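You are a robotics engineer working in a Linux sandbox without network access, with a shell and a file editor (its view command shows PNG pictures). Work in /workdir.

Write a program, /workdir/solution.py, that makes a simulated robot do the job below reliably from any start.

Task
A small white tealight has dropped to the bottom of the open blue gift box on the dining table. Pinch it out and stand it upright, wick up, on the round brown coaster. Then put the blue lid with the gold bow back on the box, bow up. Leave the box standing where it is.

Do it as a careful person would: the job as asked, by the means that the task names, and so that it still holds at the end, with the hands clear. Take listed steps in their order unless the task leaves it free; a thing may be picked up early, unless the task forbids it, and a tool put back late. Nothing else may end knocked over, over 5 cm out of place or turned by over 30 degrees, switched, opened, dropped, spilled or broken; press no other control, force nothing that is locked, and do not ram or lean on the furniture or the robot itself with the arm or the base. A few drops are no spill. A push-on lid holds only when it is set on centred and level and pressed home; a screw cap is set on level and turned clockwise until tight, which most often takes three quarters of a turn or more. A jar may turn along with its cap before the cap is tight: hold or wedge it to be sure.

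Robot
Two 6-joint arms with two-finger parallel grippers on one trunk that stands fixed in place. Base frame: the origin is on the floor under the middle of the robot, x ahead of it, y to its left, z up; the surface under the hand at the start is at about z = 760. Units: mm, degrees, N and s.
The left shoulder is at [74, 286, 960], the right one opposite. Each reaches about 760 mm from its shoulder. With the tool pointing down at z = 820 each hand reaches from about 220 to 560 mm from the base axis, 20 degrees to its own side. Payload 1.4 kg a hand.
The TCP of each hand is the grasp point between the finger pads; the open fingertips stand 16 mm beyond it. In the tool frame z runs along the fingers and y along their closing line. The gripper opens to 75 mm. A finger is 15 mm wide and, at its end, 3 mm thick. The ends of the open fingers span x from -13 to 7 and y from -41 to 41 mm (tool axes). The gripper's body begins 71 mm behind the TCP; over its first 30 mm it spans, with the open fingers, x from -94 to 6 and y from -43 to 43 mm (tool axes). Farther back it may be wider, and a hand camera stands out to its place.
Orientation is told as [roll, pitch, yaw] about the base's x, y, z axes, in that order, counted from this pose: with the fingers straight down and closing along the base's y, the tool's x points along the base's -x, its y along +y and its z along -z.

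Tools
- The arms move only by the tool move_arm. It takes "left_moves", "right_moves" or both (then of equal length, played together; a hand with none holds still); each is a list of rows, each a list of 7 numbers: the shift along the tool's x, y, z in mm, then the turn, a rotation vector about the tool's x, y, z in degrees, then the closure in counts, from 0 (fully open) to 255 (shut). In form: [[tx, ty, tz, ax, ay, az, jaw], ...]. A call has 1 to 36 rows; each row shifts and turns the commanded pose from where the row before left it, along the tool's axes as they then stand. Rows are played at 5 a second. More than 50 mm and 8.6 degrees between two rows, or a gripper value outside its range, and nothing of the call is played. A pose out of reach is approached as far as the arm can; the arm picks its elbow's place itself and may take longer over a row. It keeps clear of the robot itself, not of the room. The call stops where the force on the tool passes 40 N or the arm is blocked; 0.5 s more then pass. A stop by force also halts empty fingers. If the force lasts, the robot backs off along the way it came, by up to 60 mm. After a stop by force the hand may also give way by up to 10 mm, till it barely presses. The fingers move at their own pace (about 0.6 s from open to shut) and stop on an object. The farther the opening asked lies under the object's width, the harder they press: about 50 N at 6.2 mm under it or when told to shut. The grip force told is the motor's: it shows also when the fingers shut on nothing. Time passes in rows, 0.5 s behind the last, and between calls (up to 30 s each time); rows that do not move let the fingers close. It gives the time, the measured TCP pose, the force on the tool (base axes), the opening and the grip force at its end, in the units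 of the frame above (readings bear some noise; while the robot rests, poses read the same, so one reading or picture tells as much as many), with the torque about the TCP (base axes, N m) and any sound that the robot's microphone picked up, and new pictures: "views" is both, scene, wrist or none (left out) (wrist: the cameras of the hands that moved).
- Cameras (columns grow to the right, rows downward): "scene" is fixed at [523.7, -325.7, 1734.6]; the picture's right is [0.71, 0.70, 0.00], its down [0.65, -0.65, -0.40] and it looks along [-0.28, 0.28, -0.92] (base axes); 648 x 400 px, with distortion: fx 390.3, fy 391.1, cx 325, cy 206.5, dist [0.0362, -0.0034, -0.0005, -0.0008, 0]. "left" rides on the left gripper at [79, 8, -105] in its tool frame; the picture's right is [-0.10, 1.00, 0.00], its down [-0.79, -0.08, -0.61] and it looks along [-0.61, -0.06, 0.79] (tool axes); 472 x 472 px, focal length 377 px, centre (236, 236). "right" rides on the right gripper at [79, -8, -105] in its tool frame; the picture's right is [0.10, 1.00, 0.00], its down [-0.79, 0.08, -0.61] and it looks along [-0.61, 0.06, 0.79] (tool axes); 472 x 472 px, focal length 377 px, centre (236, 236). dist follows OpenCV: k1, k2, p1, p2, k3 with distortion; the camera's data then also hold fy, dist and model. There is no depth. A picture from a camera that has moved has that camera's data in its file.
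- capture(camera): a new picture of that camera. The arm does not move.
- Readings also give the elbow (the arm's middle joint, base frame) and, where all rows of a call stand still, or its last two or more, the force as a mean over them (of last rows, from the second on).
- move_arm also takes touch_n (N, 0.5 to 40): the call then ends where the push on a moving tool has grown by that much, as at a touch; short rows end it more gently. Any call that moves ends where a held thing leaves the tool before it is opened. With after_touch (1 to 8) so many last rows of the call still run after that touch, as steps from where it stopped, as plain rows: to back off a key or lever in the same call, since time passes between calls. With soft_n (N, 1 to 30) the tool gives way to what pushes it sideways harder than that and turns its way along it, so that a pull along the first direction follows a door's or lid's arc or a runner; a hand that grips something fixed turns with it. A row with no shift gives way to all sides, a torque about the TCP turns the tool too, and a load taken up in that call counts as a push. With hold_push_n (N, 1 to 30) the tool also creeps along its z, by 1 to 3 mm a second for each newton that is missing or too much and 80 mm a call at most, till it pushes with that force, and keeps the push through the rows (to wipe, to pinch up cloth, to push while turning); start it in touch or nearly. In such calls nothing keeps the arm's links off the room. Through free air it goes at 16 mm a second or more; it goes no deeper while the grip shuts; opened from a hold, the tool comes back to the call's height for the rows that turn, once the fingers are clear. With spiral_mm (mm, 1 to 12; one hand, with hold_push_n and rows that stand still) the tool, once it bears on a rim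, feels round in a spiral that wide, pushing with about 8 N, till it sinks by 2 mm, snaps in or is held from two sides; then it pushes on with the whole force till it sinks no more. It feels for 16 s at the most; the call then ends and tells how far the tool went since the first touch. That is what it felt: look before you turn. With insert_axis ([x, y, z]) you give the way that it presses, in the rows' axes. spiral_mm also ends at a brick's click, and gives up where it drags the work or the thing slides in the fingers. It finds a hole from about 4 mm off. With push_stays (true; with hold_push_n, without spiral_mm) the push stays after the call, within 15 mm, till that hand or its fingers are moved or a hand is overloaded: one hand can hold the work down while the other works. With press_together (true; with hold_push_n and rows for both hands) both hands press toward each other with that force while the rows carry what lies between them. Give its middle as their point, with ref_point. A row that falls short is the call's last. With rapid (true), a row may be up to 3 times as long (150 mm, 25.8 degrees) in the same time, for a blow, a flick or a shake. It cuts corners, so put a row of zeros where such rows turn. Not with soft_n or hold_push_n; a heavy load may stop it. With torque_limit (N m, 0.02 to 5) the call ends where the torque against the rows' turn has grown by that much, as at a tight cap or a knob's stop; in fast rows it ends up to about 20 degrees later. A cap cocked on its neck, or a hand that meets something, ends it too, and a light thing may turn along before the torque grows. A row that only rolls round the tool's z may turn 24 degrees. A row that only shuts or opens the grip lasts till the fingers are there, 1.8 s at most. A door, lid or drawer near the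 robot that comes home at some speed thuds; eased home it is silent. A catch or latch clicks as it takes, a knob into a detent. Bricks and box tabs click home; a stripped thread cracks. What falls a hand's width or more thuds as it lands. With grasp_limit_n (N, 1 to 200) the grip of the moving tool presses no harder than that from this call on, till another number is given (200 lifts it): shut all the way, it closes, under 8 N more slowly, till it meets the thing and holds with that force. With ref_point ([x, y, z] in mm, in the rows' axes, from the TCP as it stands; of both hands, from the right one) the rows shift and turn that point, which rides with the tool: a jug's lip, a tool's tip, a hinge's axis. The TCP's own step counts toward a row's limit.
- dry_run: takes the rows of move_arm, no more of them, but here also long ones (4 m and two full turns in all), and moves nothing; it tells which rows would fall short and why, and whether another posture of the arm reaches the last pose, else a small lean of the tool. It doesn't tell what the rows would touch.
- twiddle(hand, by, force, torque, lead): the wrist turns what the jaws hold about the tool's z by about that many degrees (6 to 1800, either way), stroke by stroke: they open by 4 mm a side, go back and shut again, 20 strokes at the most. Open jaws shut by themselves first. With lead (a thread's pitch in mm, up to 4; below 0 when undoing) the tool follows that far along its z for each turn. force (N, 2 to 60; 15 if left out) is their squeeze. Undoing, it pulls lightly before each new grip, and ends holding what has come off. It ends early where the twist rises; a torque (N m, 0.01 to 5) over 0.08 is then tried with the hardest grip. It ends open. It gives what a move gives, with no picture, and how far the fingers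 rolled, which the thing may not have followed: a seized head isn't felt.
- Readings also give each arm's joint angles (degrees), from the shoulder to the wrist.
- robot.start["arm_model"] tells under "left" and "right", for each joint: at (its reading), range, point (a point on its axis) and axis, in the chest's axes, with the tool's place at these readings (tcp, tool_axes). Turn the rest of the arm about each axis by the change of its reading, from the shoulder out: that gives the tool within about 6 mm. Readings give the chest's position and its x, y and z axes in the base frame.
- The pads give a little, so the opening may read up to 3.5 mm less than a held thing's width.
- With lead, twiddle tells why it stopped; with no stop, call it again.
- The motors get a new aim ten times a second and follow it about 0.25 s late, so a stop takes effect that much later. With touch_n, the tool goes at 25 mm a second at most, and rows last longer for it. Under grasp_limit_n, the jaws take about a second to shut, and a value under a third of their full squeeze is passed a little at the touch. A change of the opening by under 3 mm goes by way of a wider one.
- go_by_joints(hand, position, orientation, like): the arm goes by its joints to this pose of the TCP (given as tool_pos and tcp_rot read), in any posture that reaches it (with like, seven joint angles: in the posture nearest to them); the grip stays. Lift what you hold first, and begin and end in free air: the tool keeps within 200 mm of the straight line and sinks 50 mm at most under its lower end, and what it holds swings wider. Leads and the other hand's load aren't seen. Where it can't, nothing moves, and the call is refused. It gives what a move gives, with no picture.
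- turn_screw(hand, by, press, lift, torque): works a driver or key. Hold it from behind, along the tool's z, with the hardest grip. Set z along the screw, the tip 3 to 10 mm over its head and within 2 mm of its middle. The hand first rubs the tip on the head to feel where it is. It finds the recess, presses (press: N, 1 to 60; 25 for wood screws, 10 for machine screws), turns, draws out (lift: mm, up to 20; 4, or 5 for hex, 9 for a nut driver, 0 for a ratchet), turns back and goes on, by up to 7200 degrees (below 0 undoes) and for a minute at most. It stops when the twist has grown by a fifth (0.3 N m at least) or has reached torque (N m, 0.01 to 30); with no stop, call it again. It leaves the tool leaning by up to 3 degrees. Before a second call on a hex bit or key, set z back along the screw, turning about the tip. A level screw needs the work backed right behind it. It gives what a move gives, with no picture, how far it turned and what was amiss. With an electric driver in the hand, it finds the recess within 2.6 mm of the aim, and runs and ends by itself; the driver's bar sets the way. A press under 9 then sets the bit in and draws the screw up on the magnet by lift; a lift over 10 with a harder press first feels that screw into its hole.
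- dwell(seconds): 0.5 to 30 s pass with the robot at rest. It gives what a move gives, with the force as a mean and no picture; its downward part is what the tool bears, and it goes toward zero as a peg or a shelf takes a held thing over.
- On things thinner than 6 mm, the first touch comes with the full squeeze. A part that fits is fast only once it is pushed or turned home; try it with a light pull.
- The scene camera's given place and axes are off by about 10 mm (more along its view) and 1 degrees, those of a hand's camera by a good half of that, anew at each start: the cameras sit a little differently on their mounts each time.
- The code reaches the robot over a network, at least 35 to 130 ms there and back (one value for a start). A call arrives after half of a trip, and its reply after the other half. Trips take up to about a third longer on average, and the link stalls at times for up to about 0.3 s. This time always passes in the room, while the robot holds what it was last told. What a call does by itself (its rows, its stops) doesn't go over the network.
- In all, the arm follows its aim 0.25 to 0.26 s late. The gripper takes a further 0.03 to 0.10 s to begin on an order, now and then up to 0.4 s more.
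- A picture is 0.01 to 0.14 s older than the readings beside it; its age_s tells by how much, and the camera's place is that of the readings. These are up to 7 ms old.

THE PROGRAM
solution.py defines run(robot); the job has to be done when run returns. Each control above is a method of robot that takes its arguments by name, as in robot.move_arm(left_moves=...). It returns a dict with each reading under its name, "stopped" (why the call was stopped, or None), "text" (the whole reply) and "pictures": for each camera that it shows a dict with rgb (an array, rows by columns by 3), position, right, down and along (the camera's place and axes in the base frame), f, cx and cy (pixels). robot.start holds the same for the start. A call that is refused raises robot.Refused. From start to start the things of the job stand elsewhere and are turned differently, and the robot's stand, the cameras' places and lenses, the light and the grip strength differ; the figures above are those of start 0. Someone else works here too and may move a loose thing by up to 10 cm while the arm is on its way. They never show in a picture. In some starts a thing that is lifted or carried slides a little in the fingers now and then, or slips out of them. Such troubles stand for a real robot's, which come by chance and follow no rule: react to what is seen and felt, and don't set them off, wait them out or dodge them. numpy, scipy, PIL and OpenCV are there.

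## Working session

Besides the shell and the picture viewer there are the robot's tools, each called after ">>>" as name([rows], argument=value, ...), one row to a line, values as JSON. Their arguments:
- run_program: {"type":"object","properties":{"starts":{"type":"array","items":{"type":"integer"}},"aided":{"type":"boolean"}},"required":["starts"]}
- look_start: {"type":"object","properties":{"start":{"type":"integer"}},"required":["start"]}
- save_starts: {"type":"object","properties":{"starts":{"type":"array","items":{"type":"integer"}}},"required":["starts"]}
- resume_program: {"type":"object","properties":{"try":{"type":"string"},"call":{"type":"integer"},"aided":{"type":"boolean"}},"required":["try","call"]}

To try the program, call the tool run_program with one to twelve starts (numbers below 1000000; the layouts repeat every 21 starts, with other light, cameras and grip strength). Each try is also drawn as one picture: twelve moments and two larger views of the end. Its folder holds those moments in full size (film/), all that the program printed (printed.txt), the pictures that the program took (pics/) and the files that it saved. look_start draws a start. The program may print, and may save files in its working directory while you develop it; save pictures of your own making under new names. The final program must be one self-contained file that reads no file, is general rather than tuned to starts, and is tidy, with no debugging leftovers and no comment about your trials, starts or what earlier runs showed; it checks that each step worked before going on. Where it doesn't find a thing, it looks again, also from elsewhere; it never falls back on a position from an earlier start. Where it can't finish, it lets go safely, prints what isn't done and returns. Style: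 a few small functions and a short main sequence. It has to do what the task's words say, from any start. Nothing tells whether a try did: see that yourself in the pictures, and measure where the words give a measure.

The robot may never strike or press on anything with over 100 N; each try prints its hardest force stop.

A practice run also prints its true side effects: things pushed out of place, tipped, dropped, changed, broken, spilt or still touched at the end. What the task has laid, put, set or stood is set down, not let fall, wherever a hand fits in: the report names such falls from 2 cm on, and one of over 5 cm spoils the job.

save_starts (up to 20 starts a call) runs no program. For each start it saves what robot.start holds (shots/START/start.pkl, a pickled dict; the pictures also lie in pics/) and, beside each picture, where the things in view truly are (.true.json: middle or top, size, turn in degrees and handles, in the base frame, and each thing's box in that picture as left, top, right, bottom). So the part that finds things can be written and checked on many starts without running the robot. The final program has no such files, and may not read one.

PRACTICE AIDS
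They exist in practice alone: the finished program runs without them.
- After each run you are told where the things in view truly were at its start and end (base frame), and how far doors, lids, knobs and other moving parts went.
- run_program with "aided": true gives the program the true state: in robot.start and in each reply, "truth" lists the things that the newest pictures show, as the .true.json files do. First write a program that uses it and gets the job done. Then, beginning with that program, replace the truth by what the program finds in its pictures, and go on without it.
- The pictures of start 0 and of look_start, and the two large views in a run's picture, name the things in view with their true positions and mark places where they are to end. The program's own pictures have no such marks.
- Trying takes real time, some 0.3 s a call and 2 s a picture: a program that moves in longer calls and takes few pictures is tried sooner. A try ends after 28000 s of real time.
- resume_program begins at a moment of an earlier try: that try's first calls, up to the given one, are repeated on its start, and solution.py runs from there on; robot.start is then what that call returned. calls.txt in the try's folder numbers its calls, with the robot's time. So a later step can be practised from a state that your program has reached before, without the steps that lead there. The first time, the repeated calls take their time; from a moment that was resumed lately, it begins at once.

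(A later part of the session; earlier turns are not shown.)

>>> run_program(starts=[100,101,102,103,104,105,106,107,108,109,110])

```text
start 100: the program ran to its end; ended at 105 s after 82 calls; force stops 0; side effects: none; picture: runs/034_start100/film.png
truly, at the start (base frame, mm): tealight middle [520.0, -52.0, 772.0], turned -90.0 degrees; coaster top [526.0, -242.0, 766.0], turned 148.0 degrees; box lid middle [461.0, 97.0, 786.0], turned 90.0 degrees; gift box middle [520.0, -52.0, 808.0], turned -90.0 degrees; napkin ring middle [370.0, -172.0, 774.0], turned -90.0 degrees; coaster middle [526.0, -242.0, 763.0], turned 148.0 degrees
truly, at the end (base frame, mm): tealight middle [529.0, -240.0, 774.0], turned -81.0 degrees; coaster top [526.0, -242.0, 766.0], turned 148.0 degrees; box lid middle [523.0, -57.0, 857.0], turned 180.0 degrees; gift box middle [524.0, -57.0, 808.0], turned -90.0 degrees; napkin ring middle [370.0, -172.0, 774.0], turned -90.0 degrees; coaster middle [526.0, -242.0, 763.0], turned 148.0 degrees

start 101: the program ran to its end; ended at 125 s after 101 calls; force stops 0; side effects: none; picture: runs/034_start101/film.png
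truly, at the start (base frame, mm): tealight middle [520.0, -148.0, 772.0], turned -90.0 degrees; coaster top [566.0, -387.0, 766.0], turned 11.0 degrees; box lid middle [446.0, 29.0, 786.0], turned 37.0 degrees; gift box middle [520.0, -148.0, 808.0], turned -90.0 degrees; napkin ring middle [370.0, -268.0, 774.0], turned -90.0 degrees; coaster middle [566.0, -387.0, 763.0], turned 11.0 degrees
truly, at the end (base frame, mm): tealight middle [569.0, -387.0, 774.0], turned -99.0 degrees; coaster top [566.0, -387.0, 766.0], turned 11.0 degrees; box lid middle [521.0, -144.0, 857.0], turned 1.0 degrees; gift box middle [522.0, -144.0, 808.0], turned -89.0 degrees; napkin ring middle [370.0, -268.0, 774.0], turned -90.0 degrees; coaster middle [566.0, -387.0, 763.0], turned 11.0 degrees; jar lid middle [692.0, 400.0, 816.0], turned -10.0 degrees
Setback: the right arm stopped: stopped in row 5 (right hand): the held thing left the tool; the commanded pose is now the measured one

start 102: the program ran to its end; ended at 104 s after 82 calls; force stops 0; side effects: none; picture: runs/034_start102/film.png
truly, at the start (base frame, mm): tealight middle [520.0, -37.0, 772.0], turned -90.0 degrees; coaster top [566.0, -193.0, 766.0], turned 4.0 degrees; box lid middle [393.0, 230.0, 786.0], turned 49.0 degrees; gift box middle [520.0, -37.0, 808.0], turned -90.0 degrees; napkin ring middle [370.0, -157.0, 774.0], turned -90.0 degrees; coaster middle [566.0, -193.0, 763.0], turned 4.0 degrees
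truly, at the end (base frame, mm): tealight middle [569.0, -197.0, 774.0], turned -81.0 degrees; coaster top [566.0, -193.0, 766.0], turned 4.0 degrees; box lid middle [523.0, -33.0, 857.0], turned 1.0 degrees; gift box middle [523.0, -34.0, 808.0], turned -90.0 degrees; napkin ring middle [370.0, -157.0, 774.0], turned -90.0 degrees; coaster middle [566.0, -193.0, 763.0], turned 4.0 degrees

start 103: the program ran to its end; ended at 125 s after 97 calls; force stops 0; side effects: none; picture: runs/034_start103/film.png
truly, at the start (base frame, mm): tealight middle [520.0, -183.0, 772.0], turned -90.0 degrees; coaster top [635.0, -336.0, 766.0], turned -95.0 degrees; box lid middle [430.0, 125.0, 786.0], turned 68.0 degrees; gift box middle [520.0, -183.0, 808.0], turned -90.0 degrees; napkin ring middle [370.0, -303.0, 774.0], turned -90.0 degrees
truly, at the end (base frame, mm): tealight middle [637.0, -341.0, 774.0], turned -88.0 degrees; coaster top [635.0, -336.0, 766.0], turned -95.0 degrees; box lid middle [522.0, -179.0, 857.0], turned 1.0 degrees; gift box middle [523.0, -179.0, 808.0], turned -89.0 degrees; napkin ring middle [370.0, -303.0, 774.0], turned -90.0 degrees; coaster middle [635.0, -336.0, 763.0], turned -95.0 degrees
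Setback: the lid is not where it was

start 104: the program ran to its end; ended at 106 s after 83 calls; force stops 0; side effects: none; picture: runs/034_start104/film.png
truly, at the start (base frame, mm): tealight middle [570.0, 237.0, 772.0], turned -90.0 degrees; coaster top [530.0, 4.0, 766.0], turned -5.0 degrees; box lid middle [554.0, 503.0, 786.0], turned 23.0 degrees; gift box middle [570.0, 237.0, 808.0], turned -90.0 degrees; napkin ring middle [420.0, 117.0, 774.0], turned -90.0 degrees; coaster middle [530.0, 4.0, 763.0], turned -5.0 degrees
truly, at the end (base frame, mm): tealight middle [533.0, 6.0, 774.0], turned -118.0 degrees; coaster top [530.0, 4.0, 766.0], turned -5.0 degrees; box lid middle [574.0, 226.0, 857.0], turned 0.0 degrees; gift box middle [574.0, 227.0, 808.0], turned -90.0 degrees; napkin ring middle [420.0, 117.0, 774.0], turned -90.0 degrees; coaster middle [530.0, 4.0, 763.0], turned -5.0 degrees

start 105: the program ran to its end; ended at 133 s after 110 calls; force stops 0; side effects: none; picture: runs/034_start105/film.png
truly, at the start (base frame, mm): tealight middle [470.0, -127.0, 772.0], turned -90.0 degrees; coaster top [329.0, -381.0, 766.0], turned 41.0 degrees; box lid middle [334.0, 157.0, 786.0], turned 117.0 degrees; gift box middle [470.0, -127.0, 808.0], turned -90.0 degrees; napkin ring middle [320.0, -247.0, 774.0], turned -90.0 degrees; coaster middle [329.0, -381.0, 763.0], turned 41.0 degrees; jar lid middle [642.0, 400.0, 816.0], turned -10.0 degrees
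truly, at the end (base frame, mm): tealight middle [330.0, -380.0, 774.0], turned 163.0 degrees; coaster top [329.0, -381.0, 766.0], turned 41.0 degrees; box lid middle [472.0, -122.0, 857.0], turned 1.0 degrees; gift box middle [473.0, -122.0, 808.0], turned -89.0 degrees; napkin ring middle [320.0, -247.0, 774.0], turned -90.0 degrees; coaster middle [329.0, -381.0, 763.0], turned 41.0 degrees; jar lid middle [642.0, 400.0, 816.0], turned -10.0 degrees; small snowy fir tree middle [735.0, 274.0, 950.0], turned -115.0 degrees

start 106: the program ran to its end; ended at 98 s after 81 calls; force stops 0; side effects: none; picture: runs/034_start106/film.png
truly, at the start (base frame, mm): tealight middle [520.0, -162.0, 772.0], turned -90.0 degrees; coaster top [570.0, -339.0, 766.0], turned 52.0 degrees; box lid middle [517.0, 78.0, 786.0], turned 38.0 degrees; gift box middle [520.0, -162.0, 808.0], turned -90.0 degrees; napkin ring middle [370.0, -282.0, 774.0], turned -90.0 degrees; coaster middle [570.0, -339.0, 763.0], turned 52.0 degrees
truly, at the end (base frame, mm): tealight middle [572.0, -339.0, 774.0], turned -89.0 degrees; coaster top [570.0, -339.0, 766.0], turned 52.0 degrees; box lid middle [527.0, -168.0, 857.0], turned 0.0 degrees; gift box middle [526.0, -167.0, 808.0], turned -90.0 degrees; napkin ring middle [370.0, -282.0, 774.0], turned -90.0 degrees; coaster middle [570.0, -339.0, 763.0], turned 52.0 degrees; jar lid middle [692.0, 400.0, 816.0], turned -10.0 degrees

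start 107: the program ran to its end; ended at 96 s after 81 calls; force stops 0; side effects: none; picture: runs/034_start107/film.png
truly, at the start (base frame, mm): tealight middle [520.0, 162.0, 772.0], turned -90.0 degrees; coaster top [498.0, 6.0, 766.0], turned -14.0 degrees; box lid middle [452.0, 375.0, 786.0], turned -178.0 degrees; gift box middle [520.0, 162.0, 808.0], turned -90.0 degrees; napkin ring middle [370.0, 42.0, 774.0], turned -90.0 degrees; coaster middle [498.0, 6.0, 763.0], turned -14.0 degrees
truly, at the end (base frame, mm): tealight middle [498.0, 4.0, 774.0], turned -131.0 degrees; coaster top [498.0, 6.0, 766.0], turned -14.0 degrees; box lid middle [521.0, 159.0, 857.0], turned 180.0 degrees; gift box middle [522.0, 159.0, 808.0], turned -90.0 degrees; napkin ring middle [370.0, 42.0, 774.0], turned -90.0 degrees; coaster middle [498.0, 6.0, 763.0], turned -14.0 degrees; jar lid middle [692.0, 450.0, 816.0], turned -10.0 degrees

start 108: the program ran to its end; ended at 140 s after 112 calls; force stops 0; side effects: none; picture: runs/034_start108/film.png
truly, at the start (base frame, mm): tealight middle [520.0, -110.0, 772.0], turned -90.0 degrees; coaster top [589.0, -412.0, 766.0], turned -94.0 degrees; box lid middle [454.0, 143.0, 786.0], turned -23.0 degrees; gift box middle [520.0, -110.0, 808.0], turned -90.0 degrees; napkin ring middle [370.0, -230.0, 774.0], turned -90.0 degrees; coaster middle [589.0, -412.0, 763.0], turned -94.0 degrees
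truly, at the end (base frame, mm): tealight middle [591.0, -413.0, 774.0], turned -103.0 degrees; coaster top [589.0, -412.0, 766.0], turned -94.0 degrees; box lid middle [524.0, -104.0, 857.0], turned 1.0 degrees; gift box middle [524.0, -104.0, 808.0], turned -90.0 degrees; napkin ring middle [370.0, -230.0, 774.0], turned -90.0 degrees; coaster middle [589.0, -412.0, 763.0], turned -94.0 degrees; jar lid middle [692.0, 450.0, 816.0], turned -10.0 degrees

start 109: the program ran to its end; ended at 98 s after 80 calls; force stops 0; side effects: none; picture: runs/034_start109/film.png
truly, at the start (base frame, mm): tealight middle [520.0, -247.0, 772.0], turned -90.0 degrees; coaster top [571.0, -443.0, 766.0], turned -71.0 degrees; box lid middle [388.0, -48.0, 786.0], turned 89.0 degrees; gift box middle [520.0, -247.0, 808.0], turned -90.0 degrees; napkin ring middle [370.0, -367.0, 774.0], turned -90.0 degrees; coaster middle [571.0, -443.0, 763.0], turned -71.0 degrees
truly, at the end (base frame, mm): tealight middle [574.0, -445.0, 774.0], turned -108.0 degrees; coaster top [571.0, -443.0, 766.0], turned -71.0 degrees; box lid middle [523.0, -246.0, 857.0], turned 2.0 degrees; gift box middle [524.0, -245.0, 808.0], turned -88.0 degrees; napkin ring middle [370.0, -367.0, 774.0], turned -90.0 degrees; coaster middle [571.0, -443.0, 763.0], turned -71.0 degrees

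start 110: the program ran to its end; ended at 99 s after 79 calls; force stops 0; side effects: none; picture: runs/034_start110/film.png
truly, at the start (base frame, mm): tealight middle [417.0, 0.0, 772.0], turned -90.0 degrees; coaster top [332.0, -233.0, 766.0], turned -38.0 degrees; box lid middle [345.0, 329.0, 786.0], turned -116.0 degrees; gift box middle [417.0, 0.0, 808.0], turned -90.0 degrees; napkin ring middle [267.0, -120.0, 774.0], turned -90.0 degrees; coaster middle [332.0, -233.0, 763.0], turned -38.0 degrees
truly, at the end (base frame, mm): tealight middle [337.0, -232.0, 774.0], turned -82.0 degrees; coaster top [332.0, -233.0, 766.0], turned -38.0 degrees; box lid middle [421.0, -3.0, 857.0], turned 180.0 degrees; gift box middle [421.0, -3.0, 808.0], turned -90.0 degrees; coaster middle [332.0, -233.0, 763.0], turned -38.0 degrees; napkin ring middle [267.0, -120.0, 774.0], turned -90.0 degrees; jar lid middle [642.0, 450.0, 816.0], turned -10.0 degrees; small snowy fir tree middle [735.0, 324.0, 950.0], turned -115.0 degrees
```

>>> run_program(starts=[111,112,113,114,115,116,117,118,119,120])

```text
start 111: the program ran to its end; ended at 100 s after 79 calls; force stops 0; side effects: none; picture: runs/035_start111/film.png
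truly, at the start (base frame, mm): tealight middle [520.0, -143.0, 772.0], turned -90.0 degrees; coaster top [561.0, -358.0, 766.0], turned 25.0 degrees; box lid middle [404.0, 117.0, 786.0], turned 60.0 degrees; gift box middle [520.0, -143.0, 808.0], turned -90.0 degrees; napkin ring middle [370.0, -263.0, 774.0], turned -90.0 degrees; coaster middle [561.0, -358.0, 763.0], turned 25.0 degrees
truly, at the end (base frame, mm): tealight middle [564.0, -355.0, 774.0], turned -101.0 degrees; coaster top [561.0, -358.0, 766.0], turned 25.0 degrees; box lid middle [524.0, -139.0, 857.0], turned 1.0 degrees; gift box middle [524.0, -139.0, 808.0], turned -90.0 degrees; napkin ring middle [370.0, -263.0, 774.0], turned -90.0 degrees; coaster middle [561.0, -358.0, 763.0], turned 25.0 degrees

start 112: the program ran to its end; ended at 102 s after 81 calls; force stops 0; side effects: none; picture: runs/035_start112/film.png
truly, at the start (base frame, mm): tealight middle [470.0, 151.0, 772.0], turned -90.0 degrees; coaster top [404.0, -117.0, 766.0], turned 112.0 degrees; box lid middle [329.0, 377.0, 786.0], turned 39.0 degrees; gift box middle [470.0, 151.0, 808.0], turned -90.0 degrees; napkin ring middle [320.0, 31.0, 774.0], turned -90.0 degrees; coaster middle [404.0, -117.0, 763.0], turned 112.0 degrees; jar lid middle [642.0, 450.0, 816.0], turned -10.0 degrees; small snowy fir tree middle [735.0, 324.0, 950.0], turned -115.0 degrees
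truly, at the end (base frame, mm): tealight middle [406.0, -118.0, 774.0], turned -140.0 degrees; coaster top [404.0, -117.0, 766.0], turned 112.0 degrees; box lid middle [471.0, 147.0, 857.0], turned 0.0 degrees; gift box middle [472.0, 147.0, 808.0], turned -90.0 degrees; coaster middle [404.0, -117.0, 763.0], turned 112.0 degrees; napkin ring middle [320.0, 31.0, 774.0], turned -90.0 degrees; jar lid middle [642.0, 450.0, 816.0], turned -10.0 degrees; small snowy fir tree middle [735.0, 324.0, 950.0], turned -115.0 degrees

start 113: the program ran to its end; ended at 115 s after 88 calls; force stops 0; side effects: none; picture: runs/035_start113/film.png
truly, at the start (base frame, mm): tealight middle [470.0, -133.0, 772.0], turned -90.0 degrees; coaster top [418.0, -371.0, 766.0], turned -49.0 degrees; box lid middle [407.0, 178.0, 786.0], turned 169.0 degrees; gift box middle [470.0, -133.0, 808.0], turned -90.0 degrees; napkin ring middle [320.0, -253.0, 774.0], turned -90.0 degrees; coaster middle [418.0, -371.0, 763.0], turned -49.0 degrees
truly, at the end (base frame, mm): tealight middle [419.0, -373.0, 774.0], turned 173.0 degrees; coaster top [418.0, -371.0, 766.0], turned -49.0 degrees; box lid middle [473.0, -135.0, 857.0], turned 90.0 degrees; gift box middle [473.0, -135.0, 808.0], turned -90.0 degrees; napkin ring middle [320.0, -253.0, 774.0], turned -90.0 degrees; coaster middle [418.0, -371.0, 763.0], turned -49.0 degrees; jar lid middle [642.0, 450.0, 816.0], turned -10.0 degrees; small snowy fir tree middle [735.0, 324.0, 950.0], turned -115.0 degrees

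start 114: the program ran to its end; ended at 92 s after 77 calls; force stops 0; side effects: none; picture: runs/035_start114/film.png
truly, at the start (base frame, mm): tealight middle [470.0, -57.0, 772.0], turned -90.0 degrees; coaster top [329.0, -302.0, 766.0], turned -96.0 degrees; box lid middle [343.0, 191.0, 786.0], turned -13.0 degrees; gift box middle [470.0, -57.0, 808.0], turned -90.0 degrees; napkin ring middle [320.0, -177.0, 774.0], turned -90.0 degrees; coaster middle [329.0, -302.0, 763.0], turned -96.0 degrees
truly, at the end (base frame, mm): tealight middle [329.0, -300.0, 774.0], turned -90.0 degrees; coaster top [330.0, -302.0, 766.0], turned -96.0 degrees; box lid middle [472.0, -61.0, 857.0], turned 0.0 degrees; gift box middle [473.0, -61.0, 808.0], turned -90.0 degrees; coaster middle [330.0, -302.0, 763.0], turned -96.0 degrees; napkin ring middle [320.0, -177.0, 774.0], turned -90.0 degrees; jar lid middle [642.0, 450.0, 816.0], turned -10.0 degrees; small snowy fir tree middle [735.0, 324.0, 950.0], turned -115.0 degrees

start 115: the program ran to its end; ended at 96 s after 81 calls; force stops 0; side effects: none; picture: runs/035_start115/film.png
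truly, at the start (base frame, mm): tealight middle [520.0, 170.0, 772.0], turned -90.0 degrees; coaster top [479.0, 1.0, 766.0], turned 153.0 degrees; box lid middle [441.0, 402.0, 786.0], turned -33.0 degrees; gift box middle [520.0, 170.0, 808.0], turned -90.0 degrees; coaster middle [479.0, 1.0, 763.0], turned 153.0 degrees; napkin ring middle [370.0, 50.0, 774.0], turned -90.0 degrees
truly, at the end (base frame, mm): tealight middle [480.0, -2.0, 774.0], turned -128.0 degrees; coaster top [479.0, 1.0, 766.0], turned 153.0 degrees; box lid middle [521.0, 168.0, 857.0], turned 0.0 degrees; gift box middle [522.0, 168.0, 808.0], turned -90.0 degrees; napkin ring middle [370.0, 50.0, 774.0], turned -90.0 degrees; coaster middle [479.0, 1.0, 763.0], turned 153.0 degrees; jar lid middle [692.0, 450.0, 816.0], turned -10.0 degrees

start 116: the program ran to its end; ended at 93 s after 77 calls; force stops 0; side effects: none; picture: runs/035_start116/film.png
truly, at the start (base frame, mm): tealight middle [520.0, -196.0, 772.0], turned -90.0 degrees; coaster top [469.0, -428.0, 766.0], turned 5.0 degrees; box lid middle [436.0, 78.0, 786.0], turned 39.0 degrees; gift box middle [520.0, -196.0, 808.0], turned -90.0 degrees; napkin ring middle [370.0, -316.0, 774.0], turned -90.0 degrees; coaster middle [469.0, -428.0, 763.0], turned 5.0 degrees
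truly, at the end (base frame, mm): tealight middle [472.0, -431.0, 774.0], turned -109.0 degrees; coaster top [469.0, -428.0, 766.0], turned 5.0 degrees; box lid middle [522.0, -193.0, 857.0], turned 1.0 degrees; gift box middle [523.0, -193.0, 808.0], turned -89.0 degrees; napkin ring middle [370.0, -316.0, 774.0], turned -90.0 degrees; coaster middle [469.0, -428.0, 763.0], turned 5.0 degrees

start 117: the program ran to its end; ended at 103 s after 82 calls; force stops 0; side effects: none; picture: runs/035_start117/film.png
truly, at the start (base frame, mm): tealight middle [536.0, 0.0, 772.0], turned -90.0 degrees; coaster top [625.0, -285.0, 766.0], turned -2.0 degrees; box lid middle [504.0, 328.0, 786.0], turned 74.0 degrees; gift box middle [536.0, 0.0, 808.0], turned -90.0 degrees; napkin ring middle [386.0, -120.0, 774.0], turned -90.0 degrees
truly, at the end (base frame, mm): tealight middle [626.0, -287.0, 774.0], turned -87.0 degrees; coaster top [625.0, -285.0, 766.0], turned -2.0 degrees; box lid middle [536.0, -6.0, 857.0], turned -1.0 degrees; gift box middle [537.0, -6.0, 808.0], turned -91.0 degrees; napkin ring middle [386.0, -120.0, 774.0], turned -90.0 degrees; coaster middle [625.0, -285.0, 763.0], turned -2.0 degrees

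start 118: the program ran to its end; ended at 98 s after 78 calls; force stops 0; side effects: none; picture: runs/035_start118/film.png
truly, at the start (base frame, mm): tealight middle [470.0, 145.0, 772.0], turned -90.0 degrees; coaster top [345.0, -79.0, 766.0], turned 107.0 degrees; box lid middle [458.0, 462.0, 786.0], turned 118.0 degrees; gift box middle [470.0, 145.0, 808.0], turned -90.0 degrees; napkin ring middle [320.0, 25.0, 774.0], turned -90.0 degrees; coaster middle [345.0, -79.0, 763.0], turned 107.0 degrees
truly, at the end (base frame, mm): tealight middle [347.0, -80.0, 774.0], turned -141.0 degrees; coaster top [345.0, -79.0, 766.0], turned 107.0 degrees; box lid middle [472.0, 140.0, 857.0], turned 179.0 degrees; gift box middle [473.0, 140.0, 808.0], turned -91.0 degrees; coaster middle [345.0, -79.0, 763.0], turned 107.0 degrees; napkin ring middle [320.0, 25.0, 774.0], turned -90.0 degrees

start 119: the program ran to its end; ended at 96 s after 81 calls; force stops 0; side effects: none; picture: runs/035_start119/film.png
truly, at the start (base frame, mm): tealight middle [520.0, -34.0, 772.0], turned -90.0 degrees; coaster top [482.0, -285.0, 766.0], turned -149.0 degrees; box lid middle [416.0, 226.0, 786.0], turned -20.0 degrees; gift box middle [520.0, -34.0, 808.0], turned -90.0 degrees; napkin ring middle [370.0, -154.0, 774.0], turned -90.0 degrees; coaster middle [482.0, -285.0, 763.0], turned -149.0 degrees
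truly, at the end (base frame, mm): tealight middle [485.0, -285.0, 774.0], turned -86.0 degrees; coaster top [482.0, -285.0, 766.0], turned -149.0 degrees; box lid middle [521.0, -39.0, 857.0], turned -1.0 degrees; gift box middle [522.0, -39.0, 808.0], turned -90.0 degrees; napkin ring middle [370.0, -154.0, 774.0], turned -90.0 degrees; coaster middle [482.0, -285.0, 763.0], turned -149.0 degrees

start 120: the program ran to its end; ended at 122 s after 94 calls; force stops 0; side effects: none; picture: runs/035_start120/film.png
truly, at the start (base frame, mm): tealight middle [520.0, 192.0, 772.0], turned -90.0 degrees; coaster top [469.0, -104.0, 766.0], turned 157.0 degrees; box lid middle [505.0, 431.0, 786.0], turned -38.0 degrees; gift box middle [520.0, 192.0, 808.0], turned -90.0 degrees; napkin ring middle [370.0, 72.0, 774.0], turned -90.0 degrees; coaster middle [469.0, -104.0, 763.0], turned 157.0 degrees
truly, at the end (base frame, mm): tealight middle [467.0, -106.0, 774.0], turned -49.0 degrees; coaster top [469.0, -104.0, 766.0], turned 157.0 degrees; box lid middle [521.0, 189.0, 857.0], turned 0.0 degrees; gift box middle [522.0, 189.0, 808.0], turned -90.0 degrees; napkin ring middle [370.0, 72.0, 774.0], turned -90.0 degrees; coaster middle [469.0, -104.0, 763.0], turned 157.0 degrees; jar lid middle [692.0, 450.0, 816.0], turned -10.0 degrees
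```

```bash
cd /workdir; ls runs/034_start101 runs/034_start101/film; ls runs/034_start101/pics | grep png | tr '\n' ' '; cat runs/035_start*/printed.txt; md5sum solution.py
```

```text
runs/034_start101:
calls.txt
film
film.png
pics
printed.txt
solution.py

runs/034_start101/film:
00_0s.png
01_10s.png
02_20s.png
03_38s.png
04_43s.png
05_53s.png
06_65s.png
07_73s.png
08_83s.png
09_103s.png
10_116s.png
11_125s.png
000_left.png 000_right.png 000_scene.png 003_scene.png 005_right.png 009_left.png 011_scene.png 013_right.png 015_right.png 026_right.png 030_right.png 039_right.png 043_scene.png 044_scene.png 046_right.png 050_left.png 054_right.png 056_right.png 059_right.png 063_right.png 069_scene.png 070_scene.png 072_right.png 076_left.png 080_right.png 082_right.png 085_right.png 089_right.png 093_right.png 097_left.png 098_right.png 099_left.png 101_left.png 104_left.png 106_left.png 108_left.png 115_left.png a0ec685c23d24df0ca9f7a5aa279926c  solution.py
```

```bash
cd /workdir; cat > dev/ends.py <<'E'
import glob,cv2,numpy as np
ds=sorted(glob.glob('runs/034_*')+glob.glob('runs/035_*'))
tiles=[];scenes=[]
for d in ds:
    ps=sorted(glob.glob(d+'/pics/*.png')); num=lambda p:int(p.split('/')[-1][:3])
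    pairs=[i for i in range(len(ps)-1) if 'scene' in ps[i] and 'scene' in ps[i+1] and num(ps[i+1])==num(ps[i])+1]
    a=cv2.rotate(cv2.imread(ps[pairs[0]-1]),cv2.ROTATE_180)[240:472,120:352]
    b=cv2.resize(cv2.rotate(cv2.imread(ps[-1]),cv2.ROTATE_180)[150:472,75:397],(232,232))
    t=np.hstack([a,b]); cv2.putText(t,d[-3:],(4,20),0,0.7,(0,0,255),2); tiles.append(t)
    s=cv2.resize(cv2.imread(sorted(glob.glob(d+'/film/*'))[-1]),(464,290)); cv2.putText(s,d[-3:],(4,20),0,0.7,(0,0,255),2); scenes.append(s)
for name,T in (('dev/w.png',tiles),('dev/w2.png',scenes)):
    T+=[T[0]*0]*(-len(T)%4); cv2.imwrite(name,np.vstack([np.hstack(T[i:i+4]) for i in range(0,len(T),4)]))
E
python dev/ends.py; for s in 034_start105 034_start108 035_start113 035_start120 034_start101 034_start103; do echo $s; awk '{printf "%s", ($4=="capture"?"c":"m")}' runs/$s/calls.txt; echo; done
```

```text
034_start105
mmcmcmmcmcmccmmcmmcmcmmmmmmmmcmcmmmmmmmmmcmcmmmmmmmmmmcmmcmmmmmmcmmccmcmmcmmcmcmmcmmcmmmcmmcccmcmcmcmcmmmmmcmm
034_start108
mmcmcmmcmcmcmcmmmmmmmmcmmcmmmmmmmcmmccmcmmcmmcmcmmcmmmcmmmcmcmcmmmmmccmcmmcmmcmcmmcmmmcmmmcmmcccmcmcmcmcmmmmmcmm
035_start113
mmcmcmmcmcmcmcmmmmmmmcmcmmmmmmmmcmmcmmmmmmcmmccmcmmcmmcmcmmcmcmmmcmmcccmcmmcmcmcmmmmmcmm
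035_start120
mmcmcmmcmcmcmcmmmmmmmmcmcmmmmmmmmmmcmmmcmmmmmmmcmmccmcmmcmmcmcmmcmmcmmmcmmcccmcmmcmcmcmmmmmcmm
034_start101
mmcmcmmcmcmcmcmmmmmmmmcmmcmmmmmmmcmmccmcmmcmmcmcmmcmmcmmmmccmcmmcmmcmcmmcmmcmmmcmmcccmcmcmcmcmmmmmcmm
034_start103
mmcmcmmcmcmcmcmmmmmmmmmcmmcmmmmmmcmmccmcmmcmmcmcmmcmmccmcmmcmmcmcmmmcmmcmmmcmmcccmcmcmcmcmmmmmcmmTraceback (most recent call last):
  File "/workdir/dev/ends.py", line 7, in <module>
    a=cv2.rotate(cv2.imread(ps[pairs[0]-1]),cv2.ROTATE_180)[240:472,120:352]
                               ~~~~~^^^
IndexError: list index out of range
```

View /workdir/dev/w.png

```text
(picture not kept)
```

View /workdir/dev/w2.png

```text
The path /workdir/dev/w2.png does not exist. Please provide a valid path.
```

```bash
cd /workdir; for d in runs/034_* runs/035_*; do echo $d $(ls $d/pics | grep png | sed 's/.png//; s/_scene/s/; s/_left/l/; s/_right/r/' | tr '\n' ' '); done
```

```text
runs/034_start100 000l 000r 000s 003s 005r 009l 012s 014r 016r 030r 033r 042r 046s 047s 049r 053l 057l 059l 063l 066l 071l 075r 076l 077r 080r 083r 085r 088r 095r
runs/034_start101 000l 000r 000s 003s 005r 009l 011s 013r 015r 026r 030r 039r 043s 044s 046r 050l 054r 056r 059r 063r 069s 070s 072r 076l 080r 082r 085r 089r 093r 097l 098r 099l 101l 104l 106l 108l 115l
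runs/034_start102 000l 000r 000s 003s 005r 009l 012s 014r 016r 030r 033r 041r 045s 046s 048r 052l 056l 060r 063r 067r 071r 075l 076r 077l 079l 083l 085l 087l 094l
runs/034_start103 000l 000r 000s 003s 005r 009l 011s 013r 015r 027r 031r 039r 042s 043s 045r 049l 053r 055r 058r 062s 063s 065r 069l 073r 075r 080r 083r 088r 092l 093r 094l 097l 099l 101l 104l 111l
runs/034_start104 000l 000r 000s 004s 006l 010r 012s 014l 016l 030l 033l 043l 047s 048s 050l 054r 058l 060l 063l 067l 072l 076r 077l 078r 080r 084r 086r 088r 095r
runs/034_start105 000l 000r 000s 003s 005r 009l 011s 013l 014s 017r 021r 023r 033r 036r 048r 051r 064r 067r 075r 079s 080s 082r 086l 090r 092r 096r 099r 104r 108l 109r 110l 112l 114l 117l 119l 126l
runs/034_start106 000l 000r 000s 003s 005r 009l 011s 013r 015r 027r 031r 040r 044s 045s 047r 051l 055r 057r 060r 064r 069r 073l 074r 075l 077l 080l 083l 085l 092l
runs/034_start107 000l 000r 000s 004s 006l 010r 012s 014l 016l 029l 033l 042l 046s 047s 049l 053r 056l 059l 062l 064l 069l 073r 074l 075r 078r 080r 082r 085r 092r
runs/034_start108 000l 000r 000s 003s 005r 009l 012s 014r 016r 027r 031r 040r 044s 045s 047r 051l 055l 057l 061l 065l 070l 072l 075l 082s 083s 085r 089l 093r 095r 098r 103r 108r 112l 113r 114l 116l 118l 120l 123l 129l
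runs/034_start109 000l 000r 000s 003s 005r 009l 011s 013r 015r 027r 031r 040r 044s 045s 047r 051l 055r 057r 060r 064r 069r 073l 074r 075l 077l 079l 082l 084l 091l
runs/034_start110 000l 000r 000s 003s 005l 009r 012s 014r 016r 028r 032r 039r 043s 044s 046r 050l 054l 056l 060l 063l 068l 072r 073l 074r 076r 080r 082r 085r 092r
runs/035_start111 000l 000r 000s 003s 005r 009l 012s 014r 016r 028r 032r 040r 044s 045s 047r 051l 055r 057r 060r 064r 069r 073l 074r 075l 077l 079l 082l 084l 091l
runs/035_start112 000l 000r 000s 003s 005l 009r 011s 013l 015l 025l 029l 038l 042s 044l 046s 048l 052r 055l 058l 061l 064l 068l 072r 073l 074r 077r 080r 082r 085r 092r
runs/035_start113 000l 000r 000s 003s 005r 009l 011s 013r 015r 025r 028r 039r 042r 051r 054s 055s 057r 061l 065l 067l 070l 073l 077l 081r 082l 083r 085r 089r 091r 093r 101r
runs/035_start114 000l 000r 000s 003s 005r 009l 011s 013r 015r 027r 031r 038r 041s 042s 044r 048l 051l 054l 057l 059l 064l 068r 069l 070r 072r 075r 077r 079r 086r
runs/035_start115 000l 000r 000s 004s 006l 010r 012s 014l 016l 028l 032l 041l 045s 046s 048l 052r 056l 058l 061l 064l 068l 072r 073l 074r 077r 080r 082r 085r 092r
runs/035_start116 000l 000r 000s 003s 005r 009l 011s 013r 015r 026r 029r 036r 040s 041s 043r 047l 051r 053r 056r 060r 065r 069l 070r 071l 073l 075l 078l 080l 087l
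runs/035_start117 000l 000r 000s 003s 005l 009r 012s 014r 016r 028r 032r 041r 045s 046s 048r 052l 056l 058l 062l 066l 071l 075r 076l 077r 079r 083r 085r 087r 095r
runs/035_start118 000l 000r 000s 003s 005l 009r 011s 013l 015l 025l 028l 037l 040s 041s 043l 047r 051l 053l 057l 060l 065l 069r 070l 071r 074r 077r 079r 082r 089r
runs/035_start119 000l 000r 000s 003s 005r 009l 012s 014r 016r 027r 031r 040r 043s 044s 046r 050l 054l 056l 060l 063l 068l 072r 073l 074r 076r 079r 081r 083r 086r 093r
runs/035_start120 000l 000r 000s 003s 005l 009r 011s 013l 015l 026l 029l 042l 047l 056l 060s 061s 063l 067r 071l 073l 077l 080l 085l 089r 090l 091r 094r 097r 099r 102r 109r
```

```bash
cd /workdir; sed -i "s/    pairs=.*/    pairs=[i for i,p in enumerate(ps) if 'scene' in p and num(p)>35]/" dev/ends.py; python dev/ends.py && echo ok
```

```text
ok
```

View /workdir/dev/w.png

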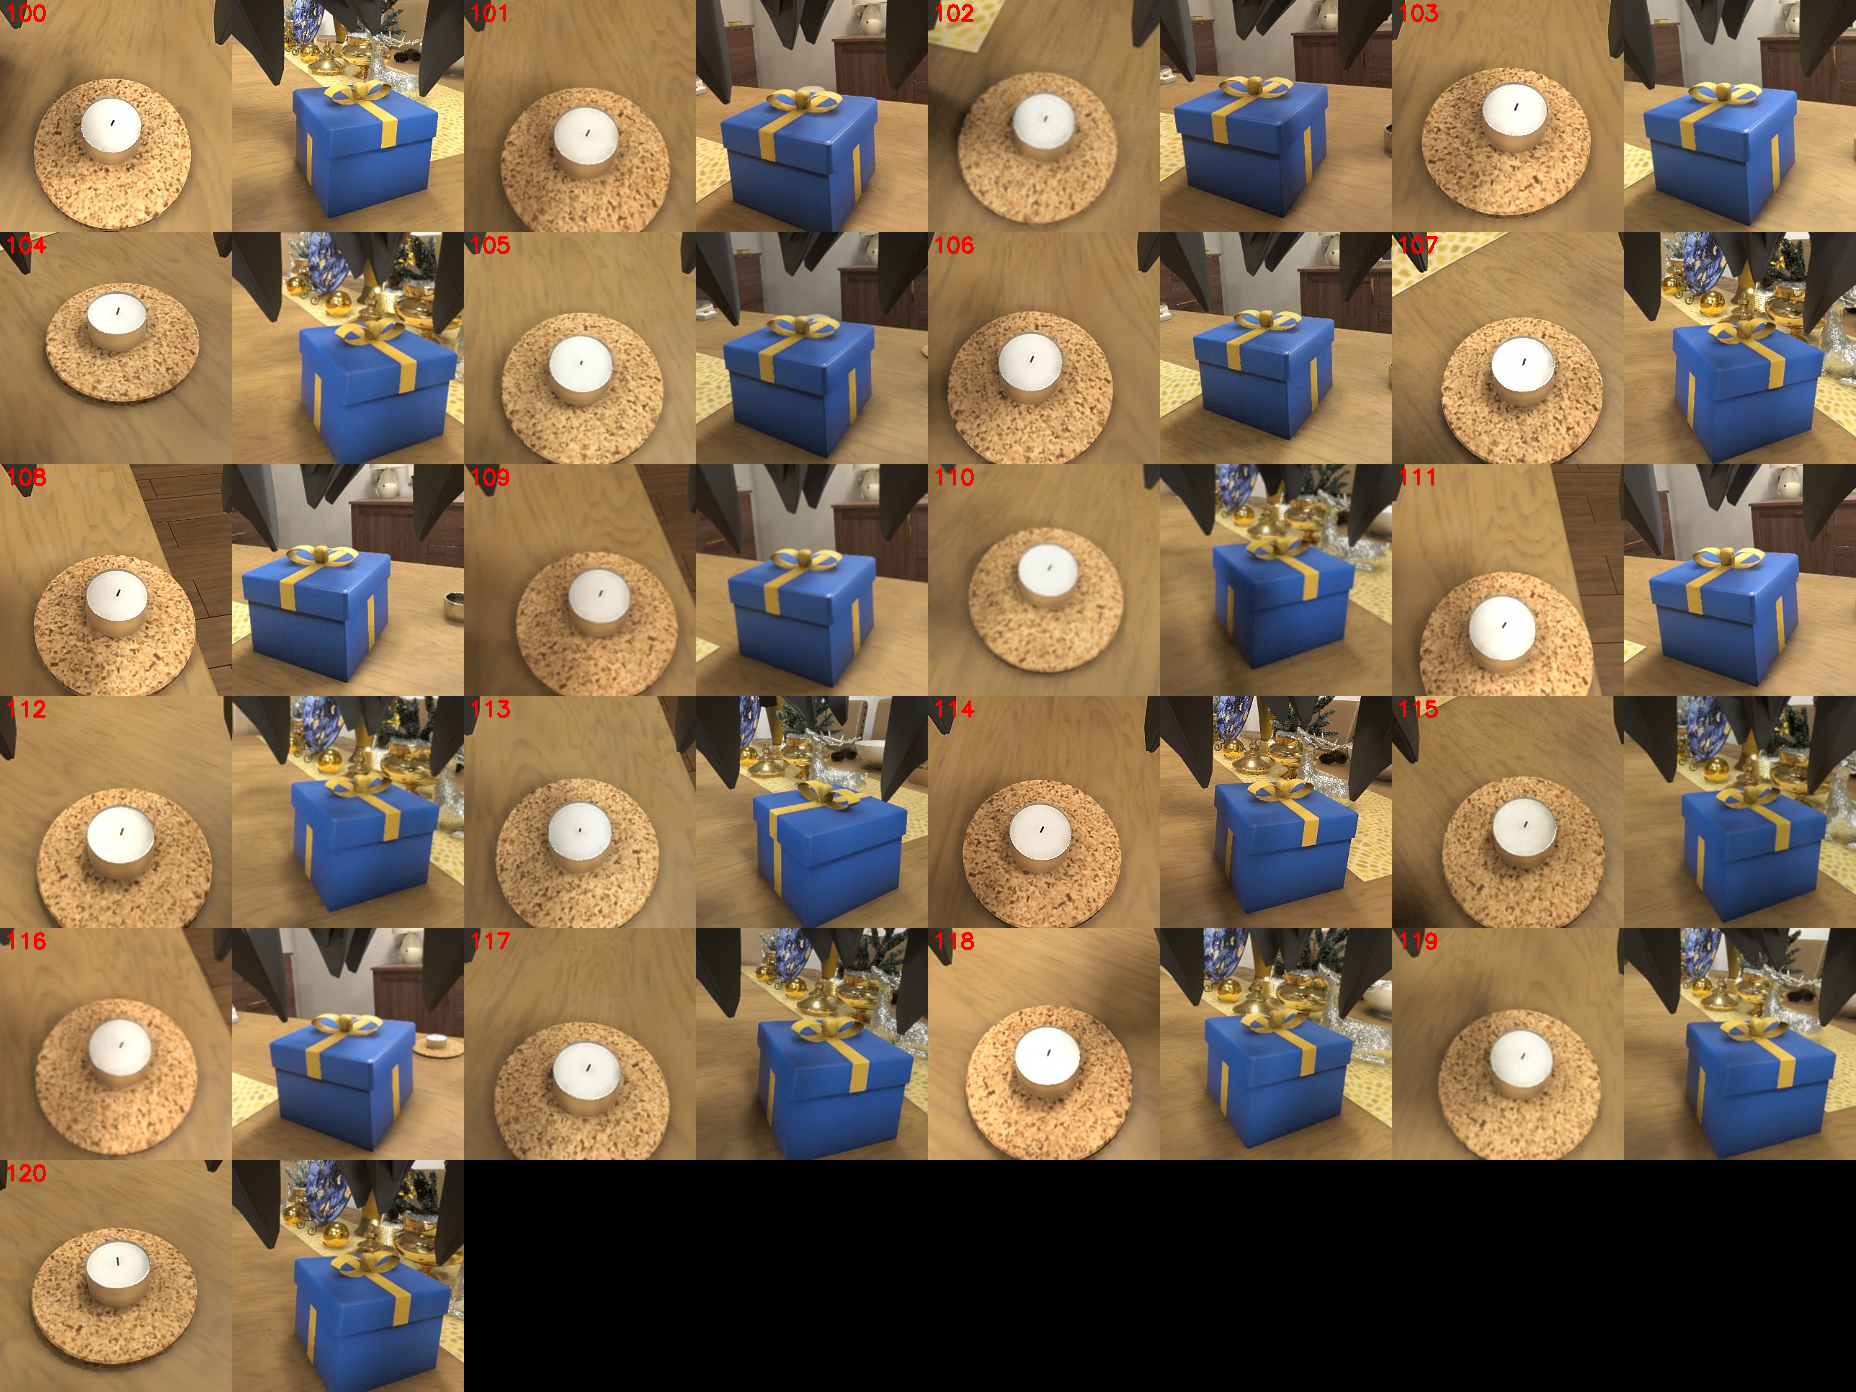

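View /workdir/dev/w2.png

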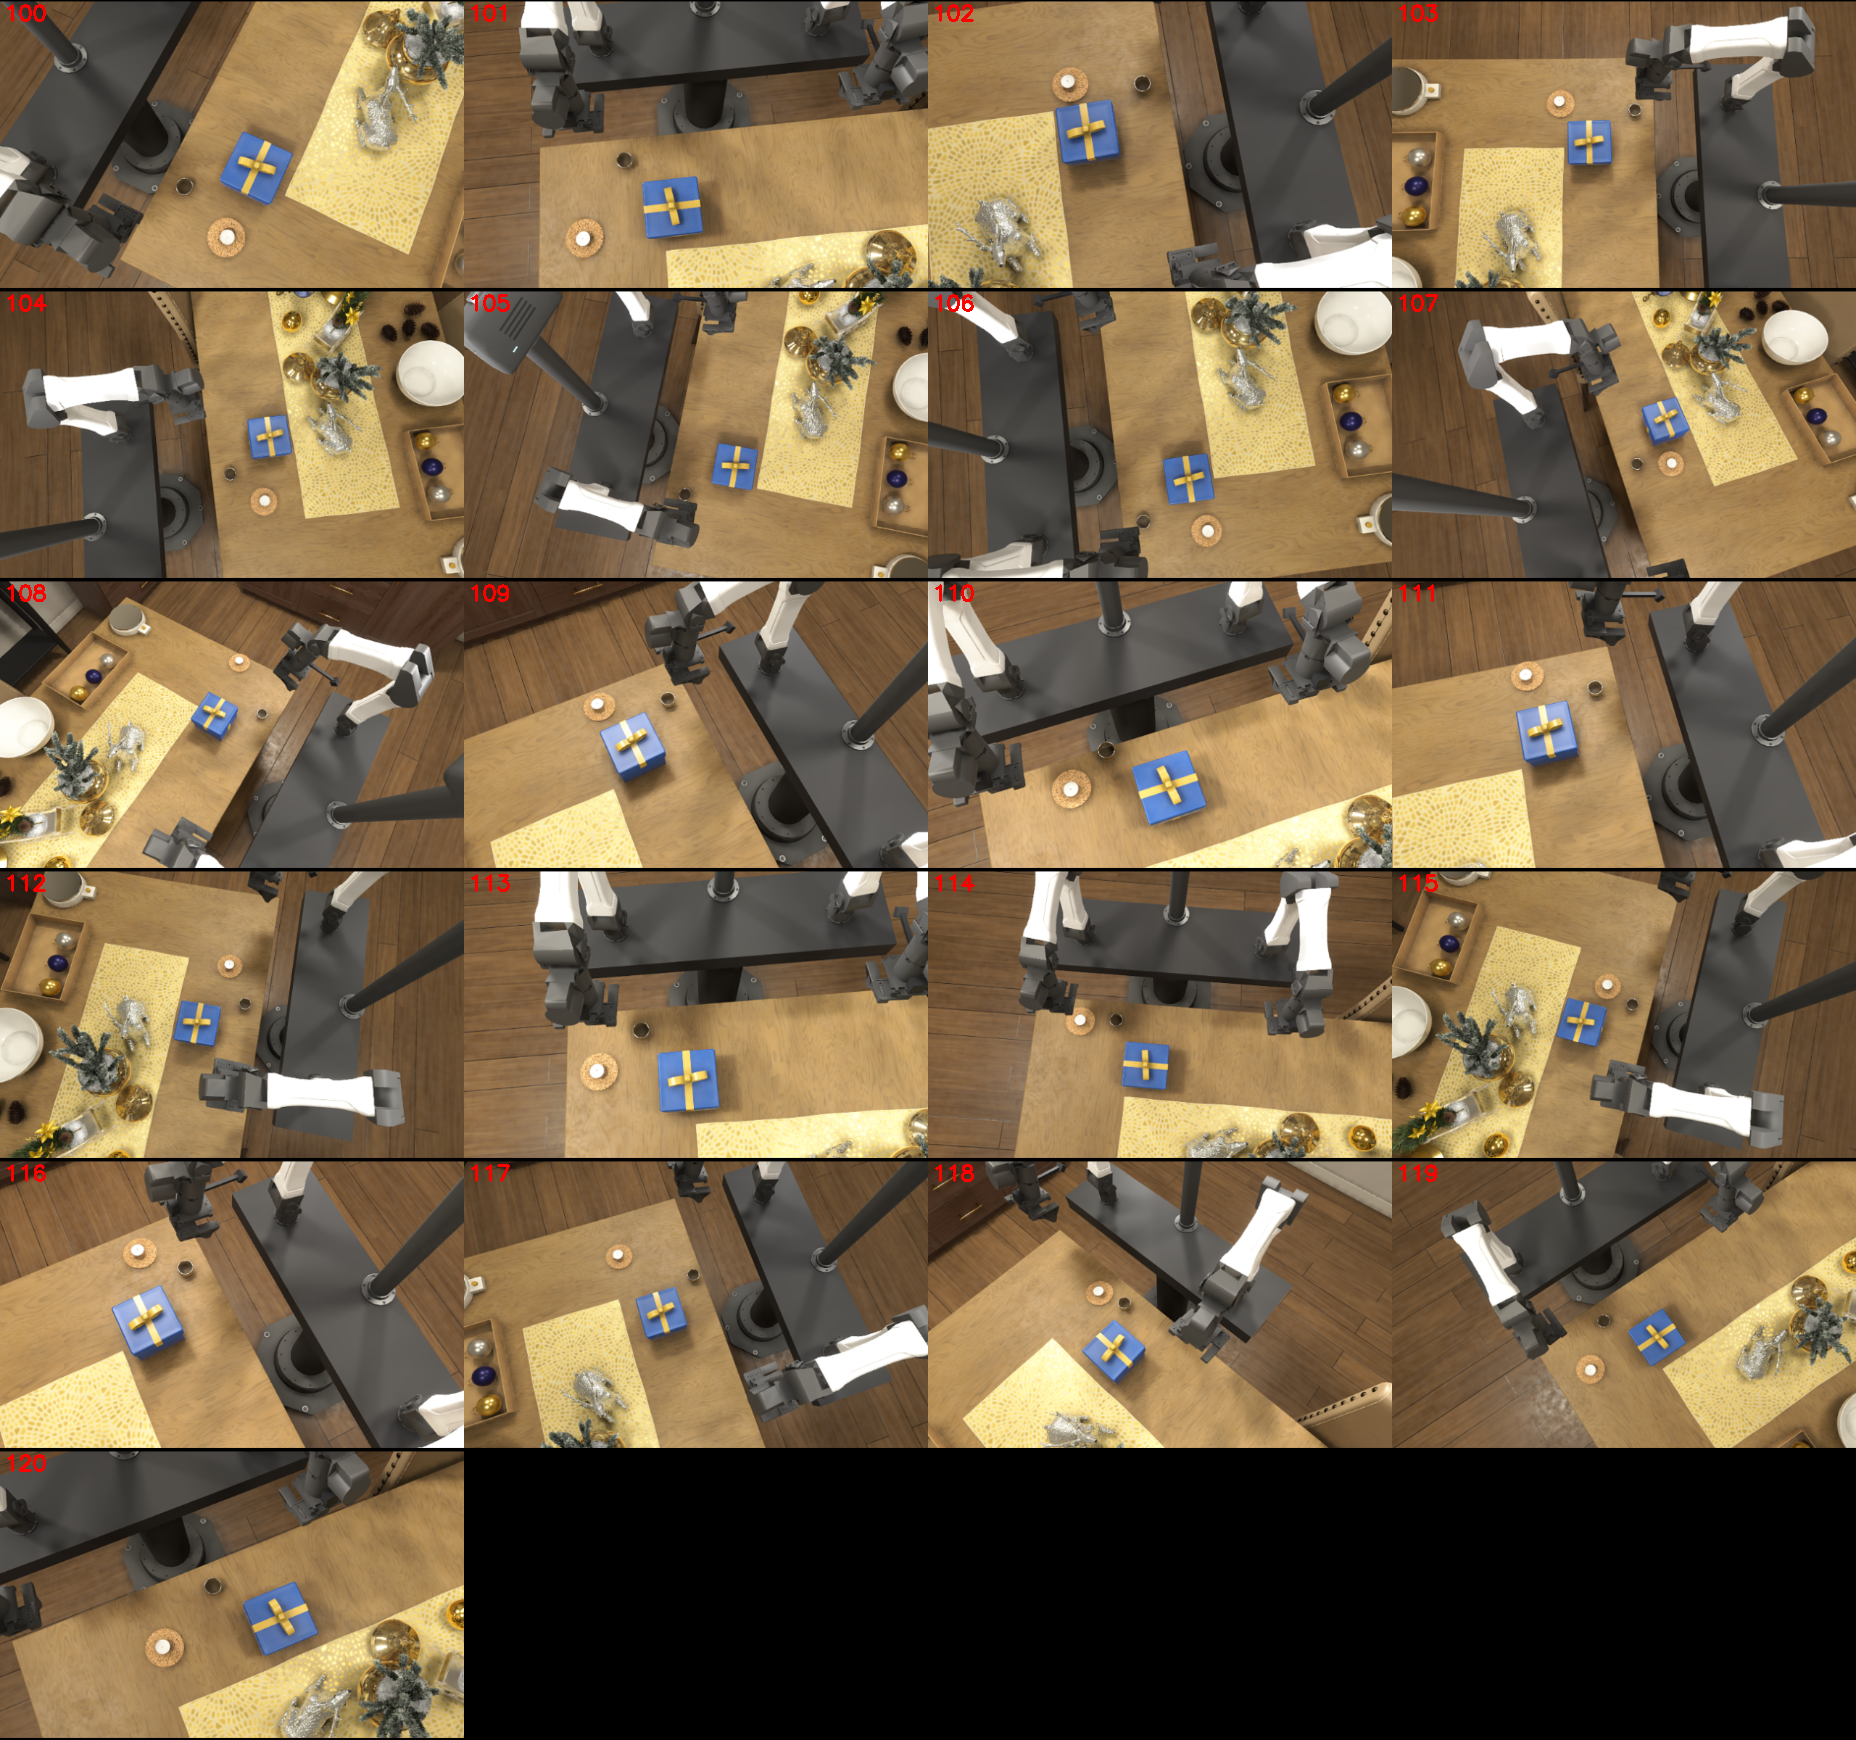

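```bash
cd /workdir; python - <<'E'
import cv2,glob,numpy as np
rows=[]
for d,ns in (('034_start105',(23,33,36,48,51)),('035_start113',(15,25,28,39,42)),('035_start120',(15,26,29,42,47)),('034_start101',(56,59,63,69,80)),('034_start103',(53,55,58,62,73)),('034_start108',(65,70,72,75,93))):
    r=[]
    for n in ns:
        p=glob.glob(f'runs/{d}/pics/{n:03d}_*.png')[0]; im=cv2.imread(p)
        if 'scene' not in p: im=cv2.rotate(im,cv2.ROTATE_180)
        im=cv2.resize(im,(300,300)); cv2.putText(im,f'{d[-3:]}:{n}',(4,20),0,0.7,(0,0,255),2); r.append(im)
    rows.append(np.hstack(r))
cv2.imwrite('dev/w.png',np.vstack(rows))
E
md5sum solution.py runs/035_start120/solution.py
```

```text
a0ec685c23d24df0ca9f7a5aa279926c  solution.py
a0ec685c23d24df0ca9f7a5aa279926c  runs/035_start120/solution.py
```

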